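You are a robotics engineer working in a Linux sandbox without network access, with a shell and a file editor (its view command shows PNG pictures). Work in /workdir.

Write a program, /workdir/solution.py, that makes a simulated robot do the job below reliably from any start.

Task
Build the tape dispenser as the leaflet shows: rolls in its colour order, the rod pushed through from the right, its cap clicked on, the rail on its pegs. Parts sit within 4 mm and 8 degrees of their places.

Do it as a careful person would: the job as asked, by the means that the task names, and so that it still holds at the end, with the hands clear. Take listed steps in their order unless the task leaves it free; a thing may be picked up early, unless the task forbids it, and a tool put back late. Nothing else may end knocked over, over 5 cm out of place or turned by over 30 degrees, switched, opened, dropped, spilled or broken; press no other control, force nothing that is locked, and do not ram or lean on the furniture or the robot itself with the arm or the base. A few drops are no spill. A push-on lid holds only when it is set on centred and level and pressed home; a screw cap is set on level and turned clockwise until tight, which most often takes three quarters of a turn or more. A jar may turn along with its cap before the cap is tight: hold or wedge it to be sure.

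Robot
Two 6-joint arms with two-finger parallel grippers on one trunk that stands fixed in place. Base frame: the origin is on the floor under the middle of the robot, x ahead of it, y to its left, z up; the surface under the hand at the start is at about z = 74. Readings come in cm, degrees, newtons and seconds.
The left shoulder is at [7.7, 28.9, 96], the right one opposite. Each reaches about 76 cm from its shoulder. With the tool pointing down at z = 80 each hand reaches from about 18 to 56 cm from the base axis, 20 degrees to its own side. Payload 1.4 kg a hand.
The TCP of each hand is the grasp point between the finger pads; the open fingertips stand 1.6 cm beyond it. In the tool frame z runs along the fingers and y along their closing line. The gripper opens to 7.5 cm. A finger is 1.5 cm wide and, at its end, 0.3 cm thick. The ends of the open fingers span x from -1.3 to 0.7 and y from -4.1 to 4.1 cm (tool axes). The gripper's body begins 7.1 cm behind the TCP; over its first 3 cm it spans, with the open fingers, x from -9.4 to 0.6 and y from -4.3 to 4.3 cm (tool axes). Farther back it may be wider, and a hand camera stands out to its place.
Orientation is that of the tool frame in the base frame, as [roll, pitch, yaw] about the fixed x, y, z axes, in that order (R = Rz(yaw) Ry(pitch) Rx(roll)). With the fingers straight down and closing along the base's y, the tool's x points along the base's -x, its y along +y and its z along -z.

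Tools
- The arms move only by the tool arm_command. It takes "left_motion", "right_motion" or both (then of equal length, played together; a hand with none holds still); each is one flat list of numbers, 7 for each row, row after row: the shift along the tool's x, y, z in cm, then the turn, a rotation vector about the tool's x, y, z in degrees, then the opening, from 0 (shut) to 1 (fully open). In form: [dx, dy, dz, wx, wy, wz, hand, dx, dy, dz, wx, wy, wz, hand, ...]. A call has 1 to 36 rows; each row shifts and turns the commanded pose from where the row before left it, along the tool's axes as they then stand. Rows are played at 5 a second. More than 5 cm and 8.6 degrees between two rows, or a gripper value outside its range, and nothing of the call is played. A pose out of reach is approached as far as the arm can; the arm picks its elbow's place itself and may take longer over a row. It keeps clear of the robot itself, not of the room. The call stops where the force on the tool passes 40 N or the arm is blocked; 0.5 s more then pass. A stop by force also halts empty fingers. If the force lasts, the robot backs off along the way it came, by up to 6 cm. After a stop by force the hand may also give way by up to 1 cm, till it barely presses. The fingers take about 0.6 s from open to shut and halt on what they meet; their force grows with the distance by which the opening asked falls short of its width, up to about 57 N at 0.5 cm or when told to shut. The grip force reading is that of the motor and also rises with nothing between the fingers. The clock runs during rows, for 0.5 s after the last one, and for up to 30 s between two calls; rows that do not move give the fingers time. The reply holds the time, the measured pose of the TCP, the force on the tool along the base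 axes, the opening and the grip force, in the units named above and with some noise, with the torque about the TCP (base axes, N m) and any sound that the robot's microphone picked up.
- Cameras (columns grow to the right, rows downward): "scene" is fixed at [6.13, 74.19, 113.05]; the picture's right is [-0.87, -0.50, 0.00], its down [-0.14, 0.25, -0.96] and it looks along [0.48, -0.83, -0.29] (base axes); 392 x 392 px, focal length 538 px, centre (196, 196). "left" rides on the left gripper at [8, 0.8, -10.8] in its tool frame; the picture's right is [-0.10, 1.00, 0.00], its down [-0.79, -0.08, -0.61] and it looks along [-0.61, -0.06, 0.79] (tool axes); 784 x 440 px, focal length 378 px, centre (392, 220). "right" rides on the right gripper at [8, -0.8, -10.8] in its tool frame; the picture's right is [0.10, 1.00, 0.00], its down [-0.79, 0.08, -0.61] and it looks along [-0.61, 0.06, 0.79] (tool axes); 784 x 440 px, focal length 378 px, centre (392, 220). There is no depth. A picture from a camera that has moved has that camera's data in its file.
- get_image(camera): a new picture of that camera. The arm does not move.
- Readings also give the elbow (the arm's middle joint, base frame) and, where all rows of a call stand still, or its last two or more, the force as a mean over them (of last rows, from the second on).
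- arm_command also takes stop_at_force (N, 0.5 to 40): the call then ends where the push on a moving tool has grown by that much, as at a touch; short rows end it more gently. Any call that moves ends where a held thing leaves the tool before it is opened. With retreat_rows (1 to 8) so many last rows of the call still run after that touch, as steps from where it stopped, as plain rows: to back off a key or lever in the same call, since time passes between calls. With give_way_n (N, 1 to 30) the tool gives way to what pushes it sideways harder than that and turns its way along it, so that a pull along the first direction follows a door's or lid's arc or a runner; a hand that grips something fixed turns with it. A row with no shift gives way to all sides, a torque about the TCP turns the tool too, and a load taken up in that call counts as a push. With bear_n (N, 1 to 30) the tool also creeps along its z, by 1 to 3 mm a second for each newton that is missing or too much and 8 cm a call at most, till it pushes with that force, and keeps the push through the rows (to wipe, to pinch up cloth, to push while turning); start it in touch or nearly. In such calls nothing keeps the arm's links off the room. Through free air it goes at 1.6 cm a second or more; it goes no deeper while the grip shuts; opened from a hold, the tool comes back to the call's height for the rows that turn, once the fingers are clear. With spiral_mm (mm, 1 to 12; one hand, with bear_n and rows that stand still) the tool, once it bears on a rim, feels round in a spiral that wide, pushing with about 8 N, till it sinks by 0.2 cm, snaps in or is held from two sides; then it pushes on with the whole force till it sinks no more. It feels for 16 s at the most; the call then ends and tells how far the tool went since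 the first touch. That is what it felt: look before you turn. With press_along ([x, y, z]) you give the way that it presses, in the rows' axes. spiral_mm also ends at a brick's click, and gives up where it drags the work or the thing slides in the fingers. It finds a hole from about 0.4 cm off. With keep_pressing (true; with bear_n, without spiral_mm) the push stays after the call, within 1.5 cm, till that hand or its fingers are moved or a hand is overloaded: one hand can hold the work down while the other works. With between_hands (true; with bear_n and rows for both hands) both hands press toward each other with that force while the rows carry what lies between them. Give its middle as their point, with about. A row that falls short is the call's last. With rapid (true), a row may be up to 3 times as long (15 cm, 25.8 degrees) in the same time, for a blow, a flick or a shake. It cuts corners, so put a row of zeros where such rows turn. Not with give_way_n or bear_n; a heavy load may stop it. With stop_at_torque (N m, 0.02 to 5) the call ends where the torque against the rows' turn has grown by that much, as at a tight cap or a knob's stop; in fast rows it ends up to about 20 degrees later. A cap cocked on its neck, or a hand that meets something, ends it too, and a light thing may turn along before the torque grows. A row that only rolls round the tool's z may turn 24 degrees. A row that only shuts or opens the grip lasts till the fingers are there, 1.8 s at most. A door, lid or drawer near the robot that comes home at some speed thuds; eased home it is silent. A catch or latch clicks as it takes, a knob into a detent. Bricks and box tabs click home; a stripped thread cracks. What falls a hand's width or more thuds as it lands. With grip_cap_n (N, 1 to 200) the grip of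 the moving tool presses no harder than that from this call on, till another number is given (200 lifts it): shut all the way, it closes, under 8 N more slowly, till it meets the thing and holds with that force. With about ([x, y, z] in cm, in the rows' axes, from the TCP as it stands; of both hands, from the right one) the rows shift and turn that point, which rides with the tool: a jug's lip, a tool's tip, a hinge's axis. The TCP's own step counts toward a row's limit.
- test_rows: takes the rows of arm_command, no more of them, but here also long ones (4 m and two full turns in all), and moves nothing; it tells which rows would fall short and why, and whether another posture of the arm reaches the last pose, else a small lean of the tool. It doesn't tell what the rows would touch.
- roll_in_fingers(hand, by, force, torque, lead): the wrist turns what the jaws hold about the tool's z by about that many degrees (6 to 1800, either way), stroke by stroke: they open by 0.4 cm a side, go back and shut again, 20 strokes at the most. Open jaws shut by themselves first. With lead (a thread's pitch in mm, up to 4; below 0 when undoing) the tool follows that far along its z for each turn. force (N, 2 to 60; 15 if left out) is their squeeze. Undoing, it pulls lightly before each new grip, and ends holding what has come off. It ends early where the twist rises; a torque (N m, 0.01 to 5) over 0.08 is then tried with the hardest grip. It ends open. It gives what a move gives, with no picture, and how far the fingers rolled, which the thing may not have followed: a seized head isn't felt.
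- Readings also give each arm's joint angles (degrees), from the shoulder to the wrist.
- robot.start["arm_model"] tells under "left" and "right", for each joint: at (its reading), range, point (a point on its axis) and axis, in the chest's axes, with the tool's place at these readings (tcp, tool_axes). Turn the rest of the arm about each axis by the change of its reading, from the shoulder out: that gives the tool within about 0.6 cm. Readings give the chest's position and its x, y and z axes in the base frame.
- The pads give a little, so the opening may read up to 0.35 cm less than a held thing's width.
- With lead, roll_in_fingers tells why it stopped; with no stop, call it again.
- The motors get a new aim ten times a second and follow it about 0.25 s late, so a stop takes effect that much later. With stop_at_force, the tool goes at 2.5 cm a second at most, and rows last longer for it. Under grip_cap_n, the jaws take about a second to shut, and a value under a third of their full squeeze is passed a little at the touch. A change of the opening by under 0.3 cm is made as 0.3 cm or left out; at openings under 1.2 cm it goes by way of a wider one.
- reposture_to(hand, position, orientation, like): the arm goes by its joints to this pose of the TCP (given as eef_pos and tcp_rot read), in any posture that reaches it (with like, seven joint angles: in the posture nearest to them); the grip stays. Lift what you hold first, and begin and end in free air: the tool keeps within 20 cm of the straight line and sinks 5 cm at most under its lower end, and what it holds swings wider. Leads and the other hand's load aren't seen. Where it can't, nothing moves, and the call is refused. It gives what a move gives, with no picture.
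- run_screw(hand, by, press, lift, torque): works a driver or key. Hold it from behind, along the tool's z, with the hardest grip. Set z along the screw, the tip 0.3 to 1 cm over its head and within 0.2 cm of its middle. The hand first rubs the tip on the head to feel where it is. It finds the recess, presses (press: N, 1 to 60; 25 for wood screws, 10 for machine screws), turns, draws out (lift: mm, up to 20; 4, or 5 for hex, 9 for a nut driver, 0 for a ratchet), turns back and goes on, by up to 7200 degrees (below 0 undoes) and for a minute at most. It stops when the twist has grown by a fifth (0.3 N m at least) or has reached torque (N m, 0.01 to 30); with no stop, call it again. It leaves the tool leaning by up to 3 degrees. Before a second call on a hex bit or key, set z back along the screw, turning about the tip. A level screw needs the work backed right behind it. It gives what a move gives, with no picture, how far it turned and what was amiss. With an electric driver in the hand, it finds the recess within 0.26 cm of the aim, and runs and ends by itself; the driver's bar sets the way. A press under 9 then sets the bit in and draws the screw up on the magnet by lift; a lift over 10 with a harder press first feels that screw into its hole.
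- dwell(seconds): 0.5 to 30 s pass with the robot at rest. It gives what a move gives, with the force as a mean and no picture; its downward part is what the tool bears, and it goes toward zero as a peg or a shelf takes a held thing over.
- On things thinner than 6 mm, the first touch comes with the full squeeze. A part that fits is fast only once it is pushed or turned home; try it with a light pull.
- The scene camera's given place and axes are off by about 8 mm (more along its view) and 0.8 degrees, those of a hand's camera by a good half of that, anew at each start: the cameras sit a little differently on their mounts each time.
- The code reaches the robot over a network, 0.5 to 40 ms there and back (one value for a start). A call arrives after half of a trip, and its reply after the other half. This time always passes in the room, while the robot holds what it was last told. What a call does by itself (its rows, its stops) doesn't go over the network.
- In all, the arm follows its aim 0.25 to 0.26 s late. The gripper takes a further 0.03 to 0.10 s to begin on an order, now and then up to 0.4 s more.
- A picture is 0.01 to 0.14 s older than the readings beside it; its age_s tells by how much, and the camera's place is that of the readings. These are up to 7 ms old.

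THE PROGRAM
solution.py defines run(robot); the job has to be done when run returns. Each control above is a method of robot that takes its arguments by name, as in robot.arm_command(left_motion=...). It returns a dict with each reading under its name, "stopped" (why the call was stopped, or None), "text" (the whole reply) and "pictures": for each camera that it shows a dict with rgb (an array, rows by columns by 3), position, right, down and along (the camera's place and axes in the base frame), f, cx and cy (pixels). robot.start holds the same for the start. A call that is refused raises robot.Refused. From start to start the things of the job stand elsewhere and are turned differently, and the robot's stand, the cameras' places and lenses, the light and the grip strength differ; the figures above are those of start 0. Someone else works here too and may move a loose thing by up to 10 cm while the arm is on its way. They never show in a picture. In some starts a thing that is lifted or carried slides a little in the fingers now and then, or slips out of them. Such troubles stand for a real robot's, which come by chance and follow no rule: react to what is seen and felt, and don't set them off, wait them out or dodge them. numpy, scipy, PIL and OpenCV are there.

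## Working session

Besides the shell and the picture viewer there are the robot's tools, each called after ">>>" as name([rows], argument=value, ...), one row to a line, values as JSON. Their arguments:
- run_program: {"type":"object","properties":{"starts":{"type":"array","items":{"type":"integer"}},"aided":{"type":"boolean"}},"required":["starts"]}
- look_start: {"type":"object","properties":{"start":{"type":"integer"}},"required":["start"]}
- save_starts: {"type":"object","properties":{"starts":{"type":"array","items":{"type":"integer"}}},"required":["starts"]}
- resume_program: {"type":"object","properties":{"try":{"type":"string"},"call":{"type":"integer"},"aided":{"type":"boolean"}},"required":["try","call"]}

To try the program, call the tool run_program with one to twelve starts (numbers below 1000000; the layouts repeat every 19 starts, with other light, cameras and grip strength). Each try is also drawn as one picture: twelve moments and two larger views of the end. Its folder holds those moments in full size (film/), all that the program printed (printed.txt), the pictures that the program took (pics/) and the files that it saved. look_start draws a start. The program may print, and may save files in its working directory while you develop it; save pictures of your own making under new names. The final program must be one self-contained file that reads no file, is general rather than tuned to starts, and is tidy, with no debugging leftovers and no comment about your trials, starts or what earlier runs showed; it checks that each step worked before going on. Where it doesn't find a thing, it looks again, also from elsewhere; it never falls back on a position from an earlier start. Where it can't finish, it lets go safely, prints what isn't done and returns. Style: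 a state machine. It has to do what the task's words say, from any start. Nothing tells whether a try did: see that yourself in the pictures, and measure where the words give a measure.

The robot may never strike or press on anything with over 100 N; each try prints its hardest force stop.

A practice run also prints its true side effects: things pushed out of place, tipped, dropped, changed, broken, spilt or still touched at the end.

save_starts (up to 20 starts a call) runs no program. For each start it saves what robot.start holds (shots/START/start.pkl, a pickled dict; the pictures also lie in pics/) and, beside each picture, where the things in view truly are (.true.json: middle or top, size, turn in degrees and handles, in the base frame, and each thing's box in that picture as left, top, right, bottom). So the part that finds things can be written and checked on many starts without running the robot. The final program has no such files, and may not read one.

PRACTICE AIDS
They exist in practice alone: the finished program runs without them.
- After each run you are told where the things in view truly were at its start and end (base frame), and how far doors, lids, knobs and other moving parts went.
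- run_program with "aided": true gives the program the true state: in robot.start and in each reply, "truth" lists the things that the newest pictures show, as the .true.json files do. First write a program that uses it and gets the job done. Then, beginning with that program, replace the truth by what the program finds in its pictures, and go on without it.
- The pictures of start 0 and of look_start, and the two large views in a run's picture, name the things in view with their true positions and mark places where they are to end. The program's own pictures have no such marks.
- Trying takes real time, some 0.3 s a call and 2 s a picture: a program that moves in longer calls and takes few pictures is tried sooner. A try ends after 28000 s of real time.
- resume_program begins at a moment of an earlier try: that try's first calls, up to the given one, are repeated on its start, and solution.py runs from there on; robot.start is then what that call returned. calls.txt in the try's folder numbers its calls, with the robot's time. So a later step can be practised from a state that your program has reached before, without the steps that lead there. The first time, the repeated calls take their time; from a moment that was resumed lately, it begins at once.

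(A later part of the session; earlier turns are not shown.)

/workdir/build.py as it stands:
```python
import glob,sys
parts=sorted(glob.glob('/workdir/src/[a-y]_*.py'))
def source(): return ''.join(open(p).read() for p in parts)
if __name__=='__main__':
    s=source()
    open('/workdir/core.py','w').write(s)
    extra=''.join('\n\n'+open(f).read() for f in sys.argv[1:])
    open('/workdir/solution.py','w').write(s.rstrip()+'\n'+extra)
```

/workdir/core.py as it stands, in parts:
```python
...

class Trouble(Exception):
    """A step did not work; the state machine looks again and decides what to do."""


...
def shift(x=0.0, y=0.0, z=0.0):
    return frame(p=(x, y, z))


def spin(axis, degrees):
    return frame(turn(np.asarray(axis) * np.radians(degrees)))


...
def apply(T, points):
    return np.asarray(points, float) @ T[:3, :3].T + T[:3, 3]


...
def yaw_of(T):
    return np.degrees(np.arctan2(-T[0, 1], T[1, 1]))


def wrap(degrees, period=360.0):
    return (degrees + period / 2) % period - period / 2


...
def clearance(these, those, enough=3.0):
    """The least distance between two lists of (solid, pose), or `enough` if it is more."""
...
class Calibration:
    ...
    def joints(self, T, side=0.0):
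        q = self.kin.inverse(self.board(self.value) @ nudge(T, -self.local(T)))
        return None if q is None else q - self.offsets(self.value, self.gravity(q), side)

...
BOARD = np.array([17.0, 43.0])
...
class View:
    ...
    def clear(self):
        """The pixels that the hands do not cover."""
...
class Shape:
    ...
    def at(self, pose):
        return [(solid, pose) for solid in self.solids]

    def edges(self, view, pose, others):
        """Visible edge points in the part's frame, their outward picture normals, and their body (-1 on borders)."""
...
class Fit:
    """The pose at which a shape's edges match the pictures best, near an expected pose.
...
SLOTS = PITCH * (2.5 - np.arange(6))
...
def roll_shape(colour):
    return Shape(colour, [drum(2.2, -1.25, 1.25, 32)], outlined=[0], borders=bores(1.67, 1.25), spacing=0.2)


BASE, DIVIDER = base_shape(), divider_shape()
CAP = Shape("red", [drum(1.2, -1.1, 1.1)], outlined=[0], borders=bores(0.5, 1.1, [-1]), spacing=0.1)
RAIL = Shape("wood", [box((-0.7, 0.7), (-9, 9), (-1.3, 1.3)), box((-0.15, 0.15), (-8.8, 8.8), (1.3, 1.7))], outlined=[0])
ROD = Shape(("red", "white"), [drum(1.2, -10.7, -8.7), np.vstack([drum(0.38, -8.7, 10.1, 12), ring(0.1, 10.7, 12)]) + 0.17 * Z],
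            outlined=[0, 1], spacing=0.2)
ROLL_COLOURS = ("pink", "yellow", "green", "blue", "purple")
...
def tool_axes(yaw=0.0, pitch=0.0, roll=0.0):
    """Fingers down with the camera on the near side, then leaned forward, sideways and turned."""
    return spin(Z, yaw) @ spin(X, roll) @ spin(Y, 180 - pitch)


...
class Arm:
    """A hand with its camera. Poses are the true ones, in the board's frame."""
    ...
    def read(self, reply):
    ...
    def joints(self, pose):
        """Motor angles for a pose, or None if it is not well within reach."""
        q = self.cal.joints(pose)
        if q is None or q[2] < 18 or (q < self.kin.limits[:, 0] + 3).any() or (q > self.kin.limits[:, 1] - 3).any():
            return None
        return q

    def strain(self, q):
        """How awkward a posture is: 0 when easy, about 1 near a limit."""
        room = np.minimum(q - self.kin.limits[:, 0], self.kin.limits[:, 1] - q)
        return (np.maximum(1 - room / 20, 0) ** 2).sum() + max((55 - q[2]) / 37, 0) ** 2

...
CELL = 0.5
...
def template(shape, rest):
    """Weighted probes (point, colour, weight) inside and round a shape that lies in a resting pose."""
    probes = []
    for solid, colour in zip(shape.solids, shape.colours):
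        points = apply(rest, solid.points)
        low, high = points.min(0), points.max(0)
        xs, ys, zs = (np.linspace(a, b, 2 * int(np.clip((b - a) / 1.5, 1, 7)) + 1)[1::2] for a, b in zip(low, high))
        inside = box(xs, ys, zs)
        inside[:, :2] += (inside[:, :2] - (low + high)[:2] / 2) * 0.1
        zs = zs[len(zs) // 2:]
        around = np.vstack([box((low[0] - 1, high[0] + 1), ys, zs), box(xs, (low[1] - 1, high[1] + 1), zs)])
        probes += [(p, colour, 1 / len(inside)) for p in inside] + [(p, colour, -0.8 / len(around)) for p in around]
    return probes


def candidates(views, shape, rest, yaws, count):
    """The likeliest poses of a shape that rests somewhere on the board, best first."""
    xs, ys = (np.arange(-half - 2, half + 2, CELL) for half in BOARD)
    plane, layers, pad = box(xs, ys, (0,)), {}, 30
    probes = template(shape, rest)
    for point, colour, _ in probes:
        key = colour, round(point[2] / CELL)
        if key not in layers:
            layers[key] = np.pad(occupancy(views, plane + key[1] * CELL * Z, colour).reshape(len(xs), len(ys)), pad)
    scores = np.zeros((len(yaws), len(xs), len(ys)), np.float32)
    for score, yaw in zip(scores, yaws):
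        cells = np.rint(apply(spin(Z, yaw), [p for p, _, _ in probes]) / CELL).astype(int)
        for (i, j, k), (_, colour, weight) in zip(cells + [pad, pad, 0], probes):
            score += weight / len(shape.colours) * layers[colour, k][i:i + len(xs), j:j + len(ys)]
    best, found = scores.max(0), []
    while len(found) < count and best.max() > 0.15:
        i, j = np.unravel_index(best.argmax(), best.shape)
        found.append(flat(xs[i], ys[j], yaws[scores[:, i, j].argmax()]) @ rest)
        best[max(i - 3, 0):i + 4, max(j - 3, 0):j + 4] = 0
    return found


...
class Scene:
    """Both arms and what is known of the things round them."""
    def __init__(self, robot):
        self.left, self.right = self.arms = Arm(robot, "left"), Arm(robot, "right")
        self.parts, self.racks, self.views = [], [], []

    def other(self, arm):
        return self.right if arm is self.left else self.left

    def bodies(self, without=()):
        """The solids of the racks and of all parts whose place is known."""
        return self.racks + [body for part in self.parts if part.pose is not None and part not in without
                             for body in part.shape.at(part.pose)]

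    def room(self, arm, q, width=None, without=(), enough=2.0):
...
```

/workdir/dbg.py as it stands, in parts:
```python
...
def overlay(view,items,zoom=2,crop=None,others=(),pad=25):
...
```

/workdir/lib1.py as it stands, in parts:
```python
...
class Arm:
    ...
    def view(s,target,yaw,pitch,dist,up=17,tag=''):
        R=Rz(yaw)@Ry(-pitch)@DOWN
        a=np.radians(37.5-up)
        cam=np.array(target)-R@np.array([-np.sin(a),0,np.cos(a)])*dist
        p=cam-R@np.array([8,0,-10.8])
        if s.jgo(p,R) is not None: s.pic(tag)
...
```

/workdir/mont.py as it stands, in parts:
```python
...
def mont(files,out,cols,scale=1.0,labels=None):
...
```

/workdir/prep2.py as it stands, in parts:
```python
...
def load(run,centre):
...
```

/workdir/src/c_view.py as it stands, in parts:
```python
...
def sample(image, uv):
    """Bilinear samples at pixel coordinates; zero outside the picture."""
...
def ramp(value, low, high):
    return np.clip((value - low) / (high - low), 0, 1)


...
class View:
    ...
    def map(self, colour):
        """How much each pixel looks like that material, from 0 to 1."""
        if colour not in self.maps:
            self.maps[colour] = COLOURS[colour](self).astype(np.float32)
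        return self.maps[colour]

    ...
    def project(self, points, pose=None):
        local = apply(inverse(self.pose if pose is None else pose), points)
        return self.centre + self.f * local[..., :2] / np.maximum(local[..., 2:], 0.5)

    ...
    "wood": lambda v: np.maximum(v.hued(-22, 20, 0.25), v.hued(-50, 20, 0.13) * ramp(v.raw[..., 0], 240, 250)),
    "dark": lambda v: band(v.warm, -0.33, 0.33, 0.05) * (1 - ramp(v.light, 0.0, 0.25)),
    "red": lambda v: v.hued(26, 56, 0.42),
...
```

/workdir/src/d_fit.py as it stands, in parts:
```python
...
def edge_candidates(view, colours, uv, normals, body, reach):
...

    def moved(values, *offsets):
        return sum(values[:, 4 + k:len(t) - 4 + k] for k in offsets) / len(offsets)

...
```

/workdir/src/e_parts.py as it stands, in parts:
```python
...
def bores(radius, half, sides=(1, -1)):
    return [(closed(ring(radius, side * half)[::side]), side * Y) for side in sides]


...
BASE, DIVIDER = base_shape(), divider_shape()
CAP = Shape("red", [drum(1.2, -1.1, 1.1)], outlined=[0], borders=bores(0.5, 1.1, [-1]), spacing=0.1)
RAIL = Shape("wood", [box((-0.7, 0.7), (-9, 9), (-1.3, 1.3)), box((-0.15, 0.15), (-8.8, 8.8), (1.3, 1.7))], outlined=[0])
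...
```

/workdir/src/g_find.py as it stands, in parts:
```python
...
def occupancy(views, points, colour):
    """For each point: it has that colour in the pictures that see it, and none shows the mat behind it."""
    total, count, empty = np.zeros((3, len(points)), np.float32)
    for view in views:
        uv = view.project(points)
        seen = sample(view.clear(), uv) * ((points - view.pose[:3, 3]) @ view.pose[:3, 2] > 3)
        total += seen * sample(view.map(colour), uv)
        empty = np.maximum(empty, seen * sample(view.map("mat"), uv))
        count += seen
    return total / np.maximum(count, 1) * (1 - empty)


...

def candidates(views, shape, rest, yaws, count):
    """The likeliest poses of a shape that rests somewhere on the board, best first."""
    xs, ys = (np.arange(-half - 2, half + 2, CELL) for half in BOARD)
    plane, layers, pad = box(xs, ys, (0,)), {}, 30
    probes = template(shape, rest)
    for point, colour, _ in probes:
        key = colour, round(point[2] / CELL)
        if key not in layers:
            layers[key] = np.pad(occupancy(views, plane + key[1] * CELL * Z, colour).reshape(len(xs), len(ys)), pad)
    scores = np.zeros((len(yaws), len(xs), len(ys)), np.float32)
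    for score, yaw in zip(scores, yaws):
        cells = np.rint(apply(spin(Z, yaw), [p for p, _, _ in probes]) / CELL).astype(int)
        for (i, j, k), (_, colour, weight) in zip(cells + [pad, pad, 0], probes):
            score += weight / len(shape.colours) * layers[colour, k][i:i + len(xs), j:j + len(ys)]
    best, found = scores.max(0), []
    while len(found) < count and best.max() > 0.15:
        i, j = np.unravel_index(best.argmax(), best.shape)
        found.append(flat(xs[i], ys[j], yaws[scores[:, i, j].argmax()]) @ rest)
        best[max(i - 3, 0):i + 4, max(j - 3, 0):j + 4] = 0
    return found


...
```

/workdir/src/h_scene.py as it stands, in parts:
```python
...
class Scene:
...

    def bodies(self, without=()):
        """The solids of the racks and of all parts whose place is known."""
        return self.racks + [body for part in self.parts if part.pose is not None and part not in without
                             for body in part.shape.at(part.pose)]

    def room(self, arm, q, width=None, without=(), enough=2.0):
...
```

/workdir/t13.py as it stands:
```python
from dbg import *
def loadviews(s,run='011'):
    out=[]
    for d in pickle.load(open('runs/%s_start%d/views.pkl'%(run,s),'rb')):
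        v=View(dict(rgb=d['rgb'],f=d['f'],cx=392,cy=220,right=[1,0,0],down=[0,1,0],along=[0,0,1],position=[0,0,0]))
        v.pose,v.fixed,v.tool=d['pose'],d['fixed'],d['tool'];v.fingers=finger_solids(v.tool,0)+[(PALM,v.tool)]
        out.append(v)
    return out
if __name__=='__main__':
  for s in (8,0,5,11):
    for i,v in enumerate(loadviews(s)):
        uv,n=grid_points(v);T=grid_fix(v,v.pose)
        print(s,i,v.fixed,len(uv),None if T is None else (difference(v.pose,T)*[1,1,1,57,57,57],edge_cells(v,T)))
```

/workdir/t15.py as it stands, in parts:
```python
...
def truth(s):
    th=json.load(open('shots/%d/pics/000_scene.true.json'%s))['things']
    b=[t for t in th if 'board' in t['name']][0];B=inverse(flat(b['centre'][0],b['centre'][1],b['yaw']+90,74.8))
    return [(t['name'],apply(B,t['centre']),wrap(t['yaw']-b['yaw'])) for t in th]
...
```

View /workdir/v/a.png

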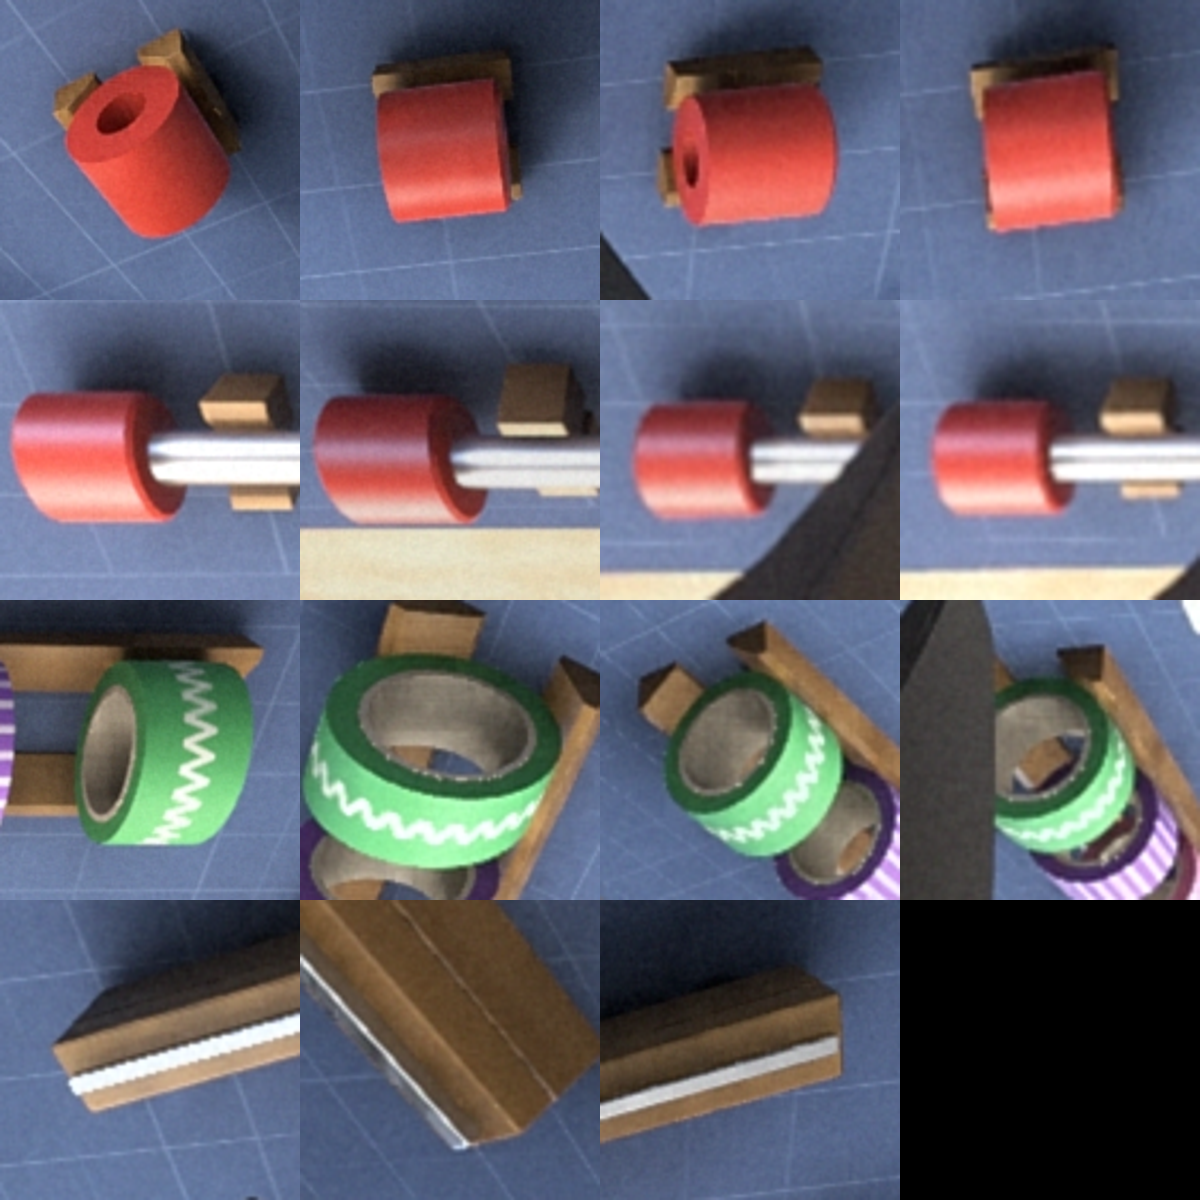

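```bash
cd /workdir && cat > t20.py <<'EOF'
from t15 import *
class R: start=pickle.load(open('shots/0/start.pkl','rb'))
L,Rr=Arm(R,'left'),Arm(R,'right')
for a in (L,Rr): a.cal.value[18:21]=(0,0,74.8)
def st(a,T):
    q=a.joints(T);return 9.9 if q is None else a.strain(q)
print('site: div(right slot,left slot) roll(left,right) rod(start,end) cap railL railR')
for x in (28,31,34,37):
  for y in (-3,2,7,11):
    B=shift(x,y)
    print(x,y,'%.1f '*11%(st(L,B@shift(1.2,-8.55,7.5)@tool_axes(-90,20)),st(L,B@shift(1.2,-8.55,11)@tool_axes(-90,20)),st(L,B@shift(1.2,8.55,7.5)@tool_axes(-90,20)),
     st(Rr,B@shift(1.2,6.84,12)@tool_axes(0,10)),st(Rr,B@shift(1.2,6.84,12)@tool_axes(0,25)),st(Rr,B@shift(1.2,-6.84,10)@tool_axes(0,10)),st(Rr,B@shift(1.2,-31,5.1)@tool_axes(90,30)),st(Rr,B@shift(1.2,-10,5.1)@tool_axes(90,45)),st(L,B@shift(1.2,11,5.1)@tool_axes(-90,45)),
     st(L,B@shift(-3.6,0,6)@tool_axes(-90,10)),st(Rr,B@shift(-3.6,0,6)@tool_axes(90,10))))
print('picks')
for bx,by in ((41.7,8.4),(41.7,-5.5),(38,-9.6),(30.6,10.3),(32,13.6),(32.7,-9.3)):
    B=shift(bx,by)
    print(bx,by,'div',['%.1f'%st(L,B@shift(8,v,z)@tool_axes(-90,20)) for v in (18.5,38.5) for z in (6,11)],'roll',['%.1f'%st(Rr,B@shift(-5.5,v,5)@tool_axes(0,10)) for v in (-16,-38.4)],
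      'rod',['%.1f'%st(Rr,B@shift(12.4,-36.4,z)@tool_axes(90,30,r)) for r in (0,15,30) for z in (2,7)],'cap',['%.1f'%st(L,B@shift(-5,22.5,2)@tool_axes(-90,45))])
EOF
python3 t20.py
```

```text
site: div(right slot,left slot) roll(left,right) rod(start,end) cap railL railR
28 -3 0.0 0.0 0.0 0.0 0.0 0.0 0.6 0.0 0.0 0.0 0.0 
28 2 0.0 0.0 0.0 0.0 0.0 0.0 0.0 0.0 0.0 0.0 0.0 
28 7 0.0 0.0 0.0 0.2 0.0 0.0 0.0 0.0 0.0 0.0 0.0 
28 11 0.0 0.0 0.0 9.9 0.4 0.0 0.0 0.0 0.0 0.0 0.0 
31 -3 0.0 0.0 0.0 0.0 0.0 0.0 0.4 0.0 0.0 0.0 0.0 
31 2 0.0 0.0 0.0 0.0 0.0 0.0 0.0 0.0 0.0 0.0 0.0 
31 7 0.0 0.0 0.0 1.3 0.0 0.0 0.0 0.0 0.0 0.0 0.0 
31 11 0.0 0.0 0.0 9.9 9.9 0.0 0.0 0.0 0.0 0.0 0.0 
34 -3 0.0 0.0 0.0 0.0 0.0 0.0 0.3 0.0 0.0 0.0 0.0 
34 2 0.0 0.0 0.0 0.0 0.0 0.0 0.0 0.0 0.0 0.0 0.0 
34 7 0.0 0.0 0.0 9.9 0.1 0.0 0.0 0.0 0.0 0.0 0.0 
34 11 0.0 0.0 0.0 9.9 9.9 0.0 0.0 0.0 0.0 0.0 0.0 
37 -3 0.0 0.0 0.0 0.0 0.0 0.0 0.2 0.0 0.0 0.0 0.0 
37 2 0.0 0.0 0.0 0.6 0.0 0.0 0.0 0.0 0.0 0.0 0.0 
37 7 0.0 0.0 0.0 9.9 0.4 0.0 0.0 0.0 0.0 0.0 0.0 
37 11 0.0 0.0 0.0 9.9 9.9 0.0 0.0 0.0 0.0 0.0 0.0 
picks
41.7 8.4 div ['0.0', '0.0', '0.7', '1.1'] roll ['0.0', '0.0'] rod ['0.0', '0.0', '9.9', '9.9', '9.9', '9.9'] cap ['0.6']
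41.7 -5.5 div ['0.0', '0.0', '0.0', '0.0'] roll ['0.0', '0.0'] rod ['1.0', '9.9', '9.9', '9.9', '9.9', '9.9'] cap ['0.0']
38 -9.6 div ['0.0', '0.0', '0.0', '0.0'] roll ['0.0', '0.0'] rod ['9.9', '9.9', '9.9', '9.9', '9.9', '9.9'] cap ['0.0']
30.6 10.3 div ['0.0', '0.0', '9.9', '9.9'] roll ['0.0', '0.0'] rod ['0.0', '0.0', '0.0', '0.0', '0.6', '9.9'] cap ['9.9']
32 13.6 div ['0.0', '0.0', '9.9', '9.9'] roll ['0.0', '0.0'] rod ['0.0', '0.0', '0.0', '0.0', '9.9', '9.9'] cap ['9.9']
32.7 -9.3 div ['0.0', '0.0', '0.0', '0.0'] roll ['0.0', '0.0'] rod ['9.9', '9.9', '9.9', '9.9', '9.9', '9.9'] cap ['0.0']
```

```bash
cd /workdir && cat > t21.py <<'EOF'
from t15 import *
class R: start=pickle.load(open('shots/0/start.pkl','rb'))
L,Rr=Arm(R,'left'),Arm(R,'right')
for a in (L,Rr): a.cal.value[18:21]=(0,0,74.8)
def st(a,T):
    q=a.cal.joints(T)
    if q is None: return '  far '
    bad=[i+1 for i in range(6) if not a.kin.limits[i,0]+3<q[i]<a.kin.limits[i,1]-3 or (i==2 and q[2]<18)]
    return ' j%-4s'%''.join(map(str,bad)) if bad else ' %.2f '%a.strain(q)
def G(yaw,p,r): return spin(Y,-r)@tool_axes(yaw,p)
for bx,by in ((41.7,-5.5),(38,-9.6),(32.7,-9.3),(41.7,8.4)):
    print('rod',bx,by)
    for yaw,p in ((90,45),(90,30),(90,15),(90,0),(-90,0),(-90,-20)):
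        print('  ',yaw,p,*[st(Rr,shift(bx+12.4,by-36.4,4)@G(yaw,p,r)) for r in (-30,-15,0,15,30,45)],'| left',*[st(L,shift(bx+12.4,by-20,4)@G(yaw,p,r)) for r in (0,30)])
for bx,by in ((30.6,10.3),(32,13.6),(41.7,8.4)):
    print('cap',bx,by)
    for yaw,p in ((-90,45),(-90,35),(-90,20),(-90,0),(90,0),(90,-20)):
        print('  ',yaw,p,*[st(L,shift(bx-5,by+22.5,4)@G(yaw,p,r)) for r in (-45,-30,-15,0,15,30,45)])
    print('div',*[st(L,shift(bx+8,by+v,9)@G(yaw,p,0)) for yaw,p in ((-90,20),(-90,0),(90,20)) for v in (26.5,30.5,34.5,38.5)])
EOF
python3 t21.py
```

```text
rod 41.7 -5.5
   90 45   far    far    far   j6     j6     j6    | left   far    far 
   90 30   far    far   1.27   0.63   j6     0.67  | left   far    far 
   90 15   far    far   0.11   0.15   0.15   0.11  | left   far    far 
   90 0   far    far   0.00   0.00   0.00   0.00  | left   far    far 
   -90 0   far    far   0.03   0.00   0.00   0.00  | left   far    far 
   -90 -20   far    far    far   0.00   0.00   0.00  | left   far    far 
rod 38 -9.6
   90 45   far    far    far   j6     j6     j6    | left   far    far 
   90 30   far    far   j6     j6     j6     j6    | left   far    far 
   90 15   far    far   0.39   0.52   0.58   0.49  | left   far    far 
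   90 0   far   0.91   0.11   0.15   0.14   0.09  | left   far    far 
   -90 0   far    far   0.00   0.00   0.00   0.00  | left   far    far 
   -90 -20   far    far   0.80   0.00   0.00   0.00  | left   far    far 
rod 32.7 -9.3
   90 45   far    far   j46    j6     j6     j6    | left   far    far 
   90 30   far   j46    j6     j6     j6     j6    | left   far    far 
   90 15   far   0.62   0.54   j6     j6     j6    | left   far    far 
   90 0  j4     0.10   0.17   0.22   0.23   0.17  | left   far    far 
   -90 0   far   0.13   0.00   0.00   0.00   0.00  | left   far    far 
   -90 -20   far   j4     0.00   0.00   0.00   0.00  | left   far    far 
rod 41.7 8.4
   90 45   far    far   0.02   0.04   0.05   0.03  | left   far    far 
   90 30   far    far   0.00   0.00   0.00   0.00  | left   far    far 
   90 15   far    far   0.00   0.00   0.00   0.00  | left   far    far 
   90 0   far    far   0.00   0.00   0.00   0.00  | left   far   j6   
   -90 0   far    far   0.00   0.00   0.00   0.00  | left   far    far 
   -90 -20   far    far   0.00   0.00   0.00   0.00  | left   far    far 
cap 30.6 10.3
   -90 45  0.64   0.59   j6     j6     j6     j6     j6   
   -90 35  0.33   0.19   0.49   j6     j6     j6     j36  
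   -90 20  0.13   0.00   0.01   0.07   0.33   j3     j36  
   -90 0  0.04   0.00   0.00   0.00   0.27   j3      far 
   90 0  0.05   0.00   0.00   0.00   0.12   j3     j3   
   90 -20  0.08   0.00   0.00   0.00   0.00   0.08   0.39 
div  0.13   0.49   j6     j6     0.00   0.02   0.23   0.62   0.00   0.00   0.00   0.00 
cap 32 13.6
   -90 45  j4     j6     j6     j6     j6     j6     j6   
   -90 35  0.76   0.44   j6     j6     j6     j6     j6   
   -90 20  0.32   0.06   0.19   0.43   j6     j6     j36  
   -90 0  0.10   0.00   0.00   0.00   0.14   j3     j34  
   90 0  0.14   0.00   0.00   0.00   0.00   0.39   j3   
   90 -20  0.28   0.00   0.00   0.00   0.00   0.00   0.03 
div  0.36   j6     j6     j6     0.01   0.16   0.48   j6     0.00   0.00   0.00   0.00 
cap 41.7 8.4
   -90 45  j4     0.63   0.32   0.62   j6     j6     j6   
   -90 35  j4     0.30   0.05   0.13   0.23   0.34   0.50 
   -90 20  j4     0.14   0.00   0.00   0.00   0.00   0.47 
   -90 0  j4     0.07   0.00   0.00   0.00   0.00   0.42 
   90 0  j4     0.07   0.00   0.00   0.00   0.00   0.35 
   90 -20  j4     0.10   0.00   0.00   0.00   0.00   0.00 
div  0.00   0.10   0.36   0.87   0.00   0.00   0.02   0.16   0.00   0.00   0.00   0.00 
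```

```bash
cd /workdir && python3 - <<'EOF'
s=open('src/g_find.py').read()
s=s.replace('''2 * int(np.clip((b - a) / 1.5, 1, 7)) + 1)[1::2]''','''2 * int(np.clip((b - a) / 0.7, 1, max(2, min((b - a) / 1.5, 7)))) + 1)[1::2]''')
s=s.replace('''    xs, ys = (np.arange(-half - 2, half + 2, CELL) for half in BOARD)
''','''    xs, ys = (np.arange(-half + CELL, half, CELL) for half in BOARD)
''')
open('src/g_find.py','w').write(s)
s=open('src/e_parts.py').read()
s=s.rstrip()+'''

# The ways in which each part can rest: its pose over the mat, the turns to try, and the error of such a guess.
HALF_TURN, FULL_TURN = np.arange(0, 180, 5), np.arange(0, 360, 5)
BASE_RESTS = [(shift(), HALF_TURN, (0.7, 0.7, 0, 0, 0, 4))]
DIVIDER_RESTS = [(shift(z=3.7), HALF_TURN[::3], (0.5, 0.4, 0.03, 1, 0, 6)),
                 (shift(z=0.25) @ spin(X, 90), FULL_TURN[::3], (0.4, 0.03, 0.4, 1, 8, 1))]
ROLL_RESTS = [(shift(z=2.3), HALF_TURN[::3], (0.5, 0.4, 0.1, 0, 0, 9)),
              (shift(z=1.25) @ spin(X, 90), (0,), (0.4, 0.05, 0.4, 1, 0, 1))]
CAP_RESTS = [(shift(z=1.3), FULL_TURN[:18:3], (0.4, 0.4, 0.1, 0, 0, 12)),
             (shift(z=1.1) @ spin(X, 90), (0,), (0.4, 0.03, 0.4, 0, 0, 0))]
ROD_RESTS = [(shift(z=1.3), FULL_TURN, (0.5, 0.7, 0.3, 1.5, 0, 3))]
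RAIL_RESTS = [(shift(z=1.3), HALF_TURN, (0.5, 0.7, 0, 0, 0, 3)),
              (shift(z=0.7) @ spin(Y, 90), FULL_TURN, (0, 0.7, 0.5, 3, 0, 0))]


class Part:
    """A part and what is known of it: its pose on the board and, once built in, its seat on the base.

    Twins are the turns that leave it the same; guises those that leave its outline the same.
    """

    def __init__(self, name, shape, rests, twins=(), guises=(), rack=None):
        self.name, self.shape, self.rests, self.rack = name, shape, rests, rack
        self.twins, self.guises = [shift(), *twins], [shift(), *guises]
        self.pose, self.seat = None, None


'''
open('src/e_parts.py','w').write(s)
s=open('src/h_scene.py').read()
s=s.replace('''        self.parts, self.racks, self.views = [], [], []
''','''        self.racks, self.views = [], []
        self.base = Part("base", BASE, BASE_RESTS, guises=[spin(Z, 180)])
        self.rolls = [Part(colour + " roll", roll_shape(colour), ROLL_RESTS, [spin(Z, 180)], rack=(2.4, 2.8, 1.3))
                      for colour in ROLL_COLOURS]
        self.rod = Part("rod", ROD, ROD_RESTS, rack=(1.0, 8.0, 1.4))
        self.cap = Part("cap", CAP, CAP_RESTS, guises=[spin(Z, a) for a in (90, 180, 270)], rack=(1.3, 1.3, 0.7))
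        self.dividers = [Part("divider", DIVIDER, DIVIDER_RESTS, [spin(Z, 180)], rack=(3.2, 0.9, 1.1)) for _ in SLOTS]
        self.rail = Part("rail", RAIL, RAIL_RESTS, [spin(Z, 180)])
        self.parts = [self.base, *self.rolls, self.rod, self.cap, *self.dividers, self.rail]
''')
s=s.rstrip()+'''

    def fit(self, part, expected, spread, views):
        others = [body for other in self.parts if other is not part and other.pose is not None
                  for body in other.shape.at(other.pose)]
        return Fit(part.shape, expected, spread, views, others + self.racks)

    def set_base(self, pose):
        self.base.pose = pose
        for part in self.parts:
            if part.seat is not None:
                part.pose = pose @ part.seat

    def search(self, views):
        """Finds in these pictures the parts whose place is not known."""
        for shape in dict.fromkeys(part.shape for part in self.parts if part.pose is None):
            missing = [part for part in self.parts if part.shape is shape and part.pose is None]
            found, part = [], missing[0]
            for unusual, (rest, yaws, spread) in enumerate(part.rests):
                for guess in candidates(views, shape, rest, yaws, 2 * len(missing) + 2):
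                    fits = [self.fit(part, guess @ guise, spread, views) for guise in part.guises]
                    found += [(fit.support - 0.1 * unusual, fit.pose) for fit in fits if fit.count > 60]
            for support, pose in sorted(found, key=lambda item: -item[0]):
                others = [body for other in self.parts if other.pose is not None for body in other.shape.at(other.pose)]
                if missing and support > 0.5 and clearance(shape.at(pose), others, 0) > -0.2:
                    missing.pop().pose = pose
                    note(part.name, pose[:3, 3], round(yaw_of(pose), 1), round(support, 2), np.sort([f[0] for f in found])[::-1][:8])  #dev


'''
open('src/h_scene.py','w').write(s)
s=open('src/a_head.py').read()
s=s.replace('''class Trouble(''','''np.set_printoptions(precision=2, suppress=True, linewidth=200)  #dev
LOG = []  #dev
def note(*a): LOG.append(" ".join("%.2f" % x if isinstance(x, float) else str(x) for x in a))  #dev
class Trouble(''')
open('src/a_head.py','w').write(s)
EOF
python3 build.py; cat > t22.py <<'EOF'
from t15 import *
import core,sys
class R: start=pickle.load(open('shots/0/start.pkl','rb'))
for run,s in (('011',11),('011',0),('011',5),('012',0),('012',8),('012',17)):
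    V=[v for v in loadviews(s,run) if v.fixed];S=Scene(R);core.LOG.clear()
    t=time.time();S.search(V);print('start',s,len(V),'%.1f s'%(time.time()-t))
    tr=truth(s)
    for p in S.parts:
        if p.pose is None: print('  MISSING',p.name);continue
        k=[t for t in tr if p.name.split()[-1].replace('roll','tape') in t[0]];t=min(k,key=lambda t:np.linalg.norm(t[1][:2]-p.pose[:2,3]))
        e=np.linalg.norm(t[1][:2]-p.pose[:2,3]);dy=wrap(yaw_of(p.pose)-(t[2] if p in (S.base,S.rail) else 0),180 if len(p.twins)>1 else 360)
        if e>.4 or abs(dy)>4: print('  WRONG',p.name,e,dy,p.pose[:3,3])
    if s==17 or s==8: print('\n'.join(core.LOG))
EOF
python3 t22.py
```

```text
start 11 10 5.9 s
start 0 7 4.1 s
  WRONG purple roll 0.1887427859096005 -13.007686985758824 [ -5.53 -21.48   2.28]
  MISSING divider
  MISSING divider
start 5 6 3.5 s
  MISSING yellow roll
  MISSING purple roll
  WRONG divider 0.11954423579915843 16.325629764885505 [ 8.03 34.35  3.7 ]
start 0 7 4.3 s
  MISSING divider
  MISSING divider
  MISSING divider
start 8 8 4.7 s
  MISSING pink roll
  WRONG cap 0.2308417285285702 179.762079826974 [-5.01 22.46  1.36]
  MISSING divider
base [2.74 4.38 0.  ] -174.90 0.95 [0.95 0.95 0.95 0.78 0.78 0.77 0.61 0.56]
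yellow roll [ -5.55 -38.43   2.38] 0.20 0.64 [0.64 0.18 0.16 0.15 0.13 0.09 0.03 0.01]
green roll [ -5.52 -16.02   2.4 ] 179.90 0.84 [ 0.84  0.22  0.21  0.2   0.18  0.15  0.04 -0.  ]
blue roll [ -5.52 -32.84   2.39] 0.00 0.61 [ 0.61  0.17  0.14  0.14  0.13  0.12 -0.   -0.  ]
purple roll [ -5.53 -21.62   2.41] -0.00 0.83 [0.83 0.27 0.26 0.23 0.2  0.19 0.11 0.06]
rod [ 12.49 -26.65   1.4 ] 0.00 0.93 [0.93 0.27 0.24 0.16]
cap [-5.01 22.46  1.36] 179.80 0.94 [0.94 0.93 0.8  0.78 0.55 0.55 0.49 0.49]
divider [ 8.   18.48  3.7 ] -0.20 0.65 [0.65 0.61 0.59 0.58 0.54 0.49 0.35 0.32]
divider [ 8.01 34.5   3.69] 0.30 0.61 [0.65 0.61 0.59 0.58 0.54 0.49 0.35 0.32]
divider [ 8.   30.48  3.68] 0.40 0.59 [0.65 0.61 0.59 0.58 0.54 0.49 0.35 0.32]
divider [ 8.02 38.5   3.69] -0.00 0.58 [0.65 0.61 0.59 0.58 0.54 0.49 0.35 0.32]
divider [ 7.97 22.47  3.7 ] 0.40 0.54 [0.65 0.61 0.59 0.58 0.54 0.49 0.35 0.32]
rail [-10.31  11.28   1.3 ] 149.50 0.92 [0.92 0.73 0.72 0.65 0.38 0.38 0.24 0.15]
start 17 6 4.0 s
  MISSING pink roll
  MISSING divider
  MISSING divider
base [5.17 3.68 0.  ] 160.70 0.95 [0.95 0.95 0.75 0.74 0.59 0.59 0.54 0.52]
yellow roll [ -5.49 -38.51   2.25] -2.00 0.52 [0.52 0.21 0.21 0.15 0.14 0.1  0.07 0.02]
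green roll [ -5.53 -16.03   2.42] 179.80 0.84 [ 0.84  0.2   0.17  0.15  0.15  0.11  0.01 -0.04]
blue roll [ -5.51 -32.86   2.38] -0.30 0.58 [ 0.58  0.21  0.2   0.18  0.15  0.06  0.03 -0.05]
purple roll [ -5.54 -21.63   2.43] -0.50 0.67 [0.67 0.34 0.24 0.23 0.2  0.1  0.06 0.04]
rod [ 12.51 -26.66   1.37] 0.20 0.92 [0.92 0.79 0.31 0.17]
cap [-5.01 22.45  1.39] -0.00 0.93 [0.93 0.86 0.58 0.53 0.49 0.49 0.43 0.42]
divider [ 8.01 18.5   3.73] -0.20 0.72 [0.72 0.59 0.55 0.54 0.31 0.3  0.27 0.26]
divider [ 7.98 26.46  3.68] 0.10 0.59 [0.72 0.59 0.55 0.54 0.31 0.3  0.27 0.26]
divider [ 7.97 22.46  3.68] 0.20 0.55 [0.72 0.59 0.55 0.54 0.31 0.3  0.27 0.26]
divider [ 8.   38.52  3.7 ] -0.50 0.54 [0.72 0.59 0.55 0.54 0.31 0.3  0.27 0.26]
rail [-6.4  -2.12  1.3 ] 176.20 0.93 [0.93 0.71 0.7  0.66 0.64 0.28 0.25 0.16]
```

```bash
cd /workdir && python3 - <<'EOF'
s=open('src/h_scene.py').read()
i=s.index('    def search(self, views):')
s=s[:i]+'''    def best_guise(self, part, guess, spread, views):
        return max((self.fit(part, guess @ guise, spread, views) for guise in part.guises),
                   key=lambda fit: (fit.support - 0.6) * fit.count if fit.support > 0.6 else fit.support - 0.6)

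    def search(self, views):
        """Finds in these pictures the parts whose place is not known; each find explains what it hides."""
        fresh = []
        for threshold in (0.75, 0.62, 0.55, 0.5):
            for shape in dict.fromkeys(part.shape for part in self.parts if part.pose is None):
                fresh += self.search_shape(shape, views, threshold)
        for part in fresh:
            part.pose = self.fit(part, part.pose, np.array(part.spread) / 2, views).pose

    def search_shape(self, shape, views, threshold):
        missing = [part for part in self.parts if part.shape is shape and part.pose is None]
        found, finds, part = [], [], missing[0]
        for unusual, (rest, yaws, spread) in enumerate(part.rests):
            for guess in candidates(views, shape, rest, yaws, 2 * len(missing) + 2, self.bodies(racks=False)):
                fit = self.best_guise(part, guess, spread, views)
                found += [(fit.support - 0.1 * unusual, fit.pose, spread)] * (fit.count > 50)
        for support, pose, spread in sorted(found, key=lambda item: -item[0]):
            if missing and support > threshold and clearance(shape.at(pose), self.bodies(racks=False), 0) > -0.2:
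                finds.append(missing.pop())
                finds[-1].pose, finds[-1].spread = pose, spread
                note("found", part.name, pose[:3, 3], round(yaw_of(pose), 1), support, threshold)  #dev
        return finds


'''
s=s.replace('''    def bodies(self, without=()):
        """The solids of the racks and of all parts whose place is known."""
        return self.racks + [body for part in self.parts if part.pose is not None and part not in without
                             for body in part.shape.at(part.pose)]
''','''    def bodies(self, without=(), racks=True):
        """The solids of all parts whose place is known, and of the racks."""
        return [body for part in self.parts if part.pose is not None and part not in without
                for body in part.shape.at(part.pose)] + self.racks * racks
''')
old=s[s.index('        others = [body for other in self.parts if other is not part'):s.index('    def set_base')]
s=s.replace(old,'''        return Fit(part.shape, expected, spread, views, self.bodies([part]))

''')
open('src/h_scene.py','w').write(s)
s=open('src/g_find.py').read()
s=s.replace("def candidates(views, shape, rest, yaws, count):","def candidates(views, shape, rest, yaws, count, taken):")
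s=s.replace('''    best, found = scores.max(0), []
''','''    best, found = scores.max(0), []
    for solid, pose in taken:
        corners = (apply(pose, solid.points)[:, 1::-1] - (ys[0], xs[0])) / CELL
        cv2.fillConvexPoly(best, cv2.convexHull(np.rint(corners).astype(np.int32)), 0)
''')
s=s.replace('''    for view in views:
        uv = view.project(points)''','''    for view in views:
        uv = view.project(points)''')
open('src/g_find.py','w').write(s)
s=open('src/e_parts.py').read()
s=s.replace("borders=bores(0.5, 1.1, [-1]), spacing=0.1)","borders=bores(0.5, 1.1, [-1, -1]), spacing=0.1)")
s=s.replace("self.pose, self.seat = None, None","self.pose, self.spread, self.seat = None, None, None")
open('src/e_parts.py','w').write(s)
EOF
python3 build.py; python3 t22.py | grep -v found
```

```text
start 11 10 7.3 s
start 0 7 6.3 s
  MISSING divider
  MISSING divider
start 5 6 5.9 s
  MISSING yellow roll
  MISSING purple roll
  WRONG divider 0.13381268539795013 16.145494043577997 [ 8.03 34.33  3.7 ]
start 0 7 7.1 s
  MISSING divider
  MISSING divider
  MISSING divider
start 8 8 8.6 s
  MISSING pink roll
  MISSING divider
start 17 6 9.0 s
  MISSING pink roll
  MISSING divider
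  MISSING divider
```

```bash
cd /workdir && cat > t23.py <<'EOF'
from t15 import *
import core,sys
class R: start=pickle.load(open('shots/0/start.pkl','rb'))
ims=[]
for run,s in (('012',8),('012',0),('011',5)):
    V=[v for v in loadviews(s,run) if v.fixed];S=Scene(R)
    for p,y in zip(S.rolls,(-27.2,-38.4,-16,-32.8,-21.6)): p.pose=shift(-5.5,y,2.4)
    for p,y in zip(S.dividers,np.arange(18.5,39,4)): p.pose=shift(8,y,3.7)
    for p in S.rolls+S.dividers:
        f=S.fit(p,p.pose,p.rests[0][2],V);print(p.name[:3],'%.2f'%f.support,f.count,end=' | ')
    print()
    for p in (S.rolls[0],S.dividers[0]):
        print([(*T[:2,3].tolist(),round(yaw_of(T))) for T in candidates(V,p.shape,*p.rests[0][:2],12 if p.name=='divider' else 4,[])])
    if s==8:
      for v in V:
        for grp in (S.rolls,S.dividers):
          if sum(len(p.shape.edges(v,p.pose,S.bodies([p]))[0]) for p in grp)>200:
            im=overlay(v,[(p.shape,p.pose) for p in grp[:1]]+[],3,crop=True,others=S.bodies(grp[:1]),pad=35) if grp is S.rolls else overlay(v,[(grp[2].shape,grp[2].pose)],3,crop=True,others=S.bodies([grp[2]]),pad=35)
            im.thumbnail((330,330));ims.append(im)
mont(ims,'v/a.png',4,1)
EOF
python3 t23.py
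```

```text
pin 0.68 289 | yel 0.64 292 | gre 0.85 532 | blu 0.70 240 | pur 0.84 444 | div 0.65 867 | div 0.71 375 | div 0.71 443 | div 0.69 565 | div 0.70 558 | div 0.68 497 | 
[(-6.5, -27.0, 90), (-7.0, -29.0, 75), (-8.5, -26.5, 165), (-4.5, -27.5, 45)]
[(8.0, 22.5, 0), (8.0, 18.5, 0), (7.5, 38.5, 0), (8.5, 34.5, 0), (7.5, 30.5, 0), (9.0, 28.0, 120), (10.0, 22.5, 15), (10.0, 24.5, 90), (6.5, 20.5, 60), (5.5, 30.0, 15), (5.5, 18.5, 165), (-13.5, 5.0, 60)]
pin 0.89 394 | yel 0.76 371 | gre 0.91 474 | blu 0.74 497 | pur 0.89 379 | div 0.77 614 | div 0.74 510 | div 0.82 464 | div 0.85 416 | div 0.86 384 | div 0.67 392 | 
[(-6.0, -27.5, 0), (-5.5, -29.5, 105), (-8.0, -27.5, 15), (-4.0, -27.5, 30)]
[(7.5, 38.5, 0), (9.5, 38.5, 165), (7.5, 18.5, 0), (10.5, 34.5, 135), (16.5, 7.0, 90), (8.0, 36.5, 120), (7.5, 22.0, 0), (9.5, 28.0, 75), (16.5, -37.0, 90), (16.5, 37.5, 90), (16.5, 9.0, 90), (16.5, 1.0, 90)]
pin 0.64 386 | yel 0.55 276 | gre 0.91 383 | blu 0.81 268 | pur 0.79 346 | div 0.80 675 | div 0.78 440 | div 0.80 294 | div 0.90 201 | div 0.88 269 | div 0.79 392 | 
[(-6.5, -27.5, 0), (-6.5, -25.5, 75), (-8.5, -27.0, 165), (10.5, -35.5, 0)]
[(6.0, 34.0, 0), (8.0, 34.5, 15), (8.0, 26.5, 0), (8.5, 38.5, 0), (8.0, 18.5, 0), (8.0, 22.5, 0), (16.5, 39.0, 90), (8.5, 30.5, 0), (6.0, 38.0, 0), (10.0, 34.5, 15), (10.5, 30.0, 150), (15.0, 36.5, 45)]
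```

View /workdir/v/a.png

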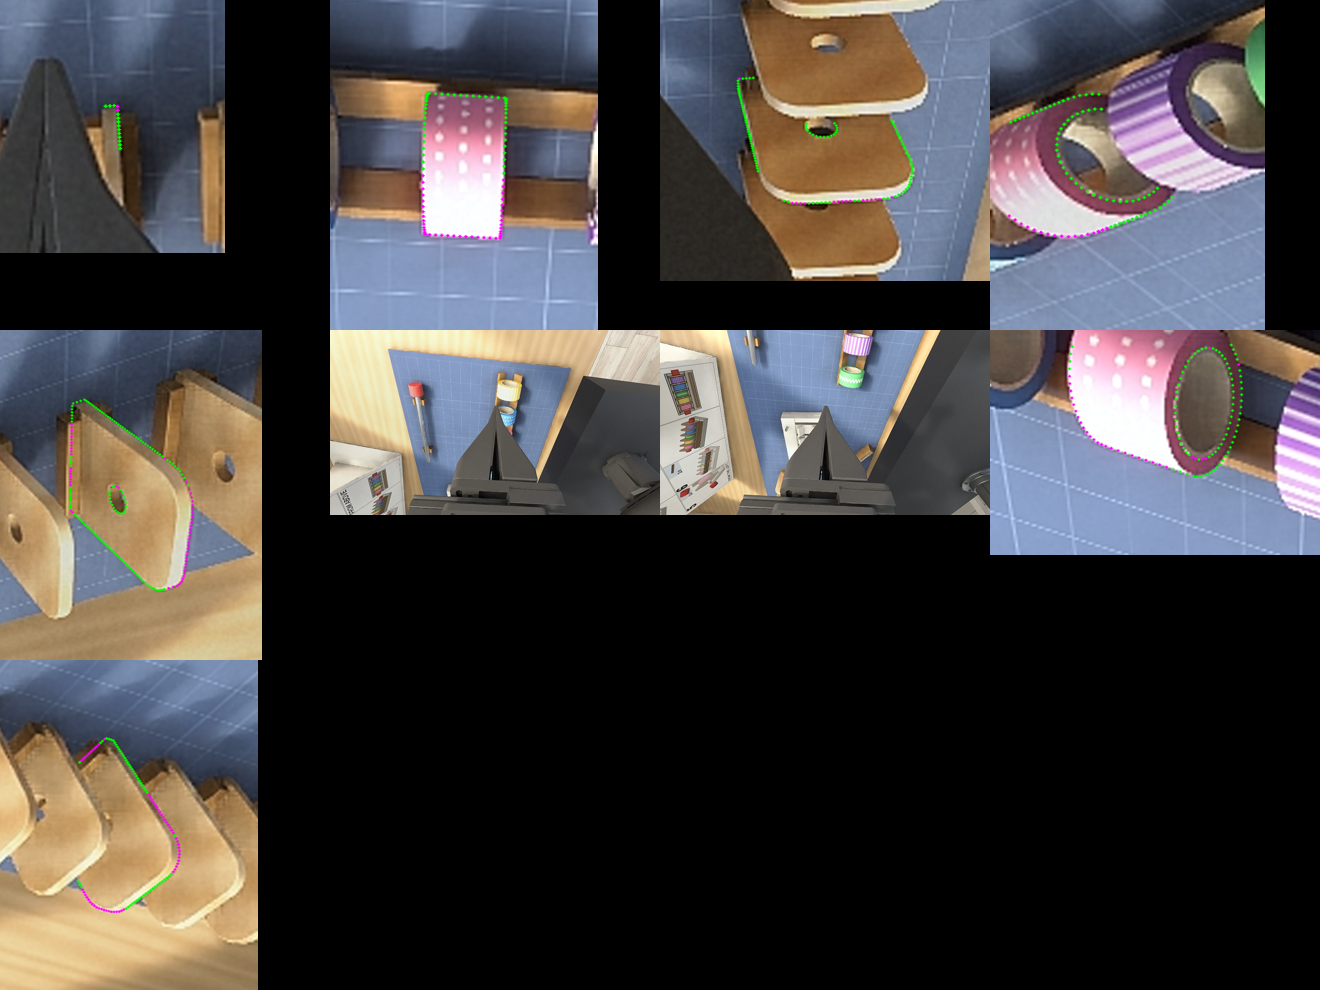

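```bash
cd /workdir && python3 - <<'EOF'
s=open('src/e_parts.py').read()
s=s.replace('''DIVIDER_RESTS = [(shift(z=3.7), HALF_TURN[::3], (0.5, 0.4, 0.03, 1, 0, 6)),
''','''DIVIDER_RESTS = [(shift(z=3.7), (0,), (0.8, 0.4, 0.03, 0.5, 0, 2)),
                 (shift(z=3.7), HALF_TURN[::3], (0.5, 0.4, 0.03, 1, 0, 6)),
''')
s=s.replace('''ROLL_RESTS = [(shift(z=2.3), HALF_TURN[::3], (0.5, 0.4, 0.1, 0, 0, 9)),
''','''ROLL_RESTS = [(shift(z=2.4), (0,), (0.8, 0.4, 0.08, 0, 0, 3)),
              (shift(z=2.3), HALF_TURN[::3], (0.5, 0.4, 0.1, 0, 0, 9)),
''')
open('src/e_parts.py','w').write(s)
s=open('src/h_scene.py').read()
s=s.replace("2 * len(missing) + 2, self","(2 if unusual else 3) * len(missing) + 1, self").replace("fit.support - 0.1 * unusual","fit.support - 0.08 * bool(unusual)")
open('src/h_scene.py','w').write(s)
s=open('src/c_view.py').read()
s=s.replace('''    "dark": lambda''','''    "glare": lambda v: ramp(v.light, 0.3, 0.5) * (1 - ramp(v.chroma, 0.15, 0.3)),
    "dark": lambda''')
open('src/c_view.py','w').write(s)
s=open('src/d_fit.py').read()
s=s.replace('''
    def moved(values''','''    material = np.maximum(material, 0.25 * sample(view.map("glare"), line))

    def moved(values''')
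open('src/d_fit.py','w').write(s)
EOF
python3 build.py; python3 t22.py | grep -v found
```

```text
start 11 10 8.9 s
start 0 7 6.0 s
start 5 6 5.6 s
start 0 7 7.5 s
start 8 8 8.5 s
start 17 6 8.3 s
```

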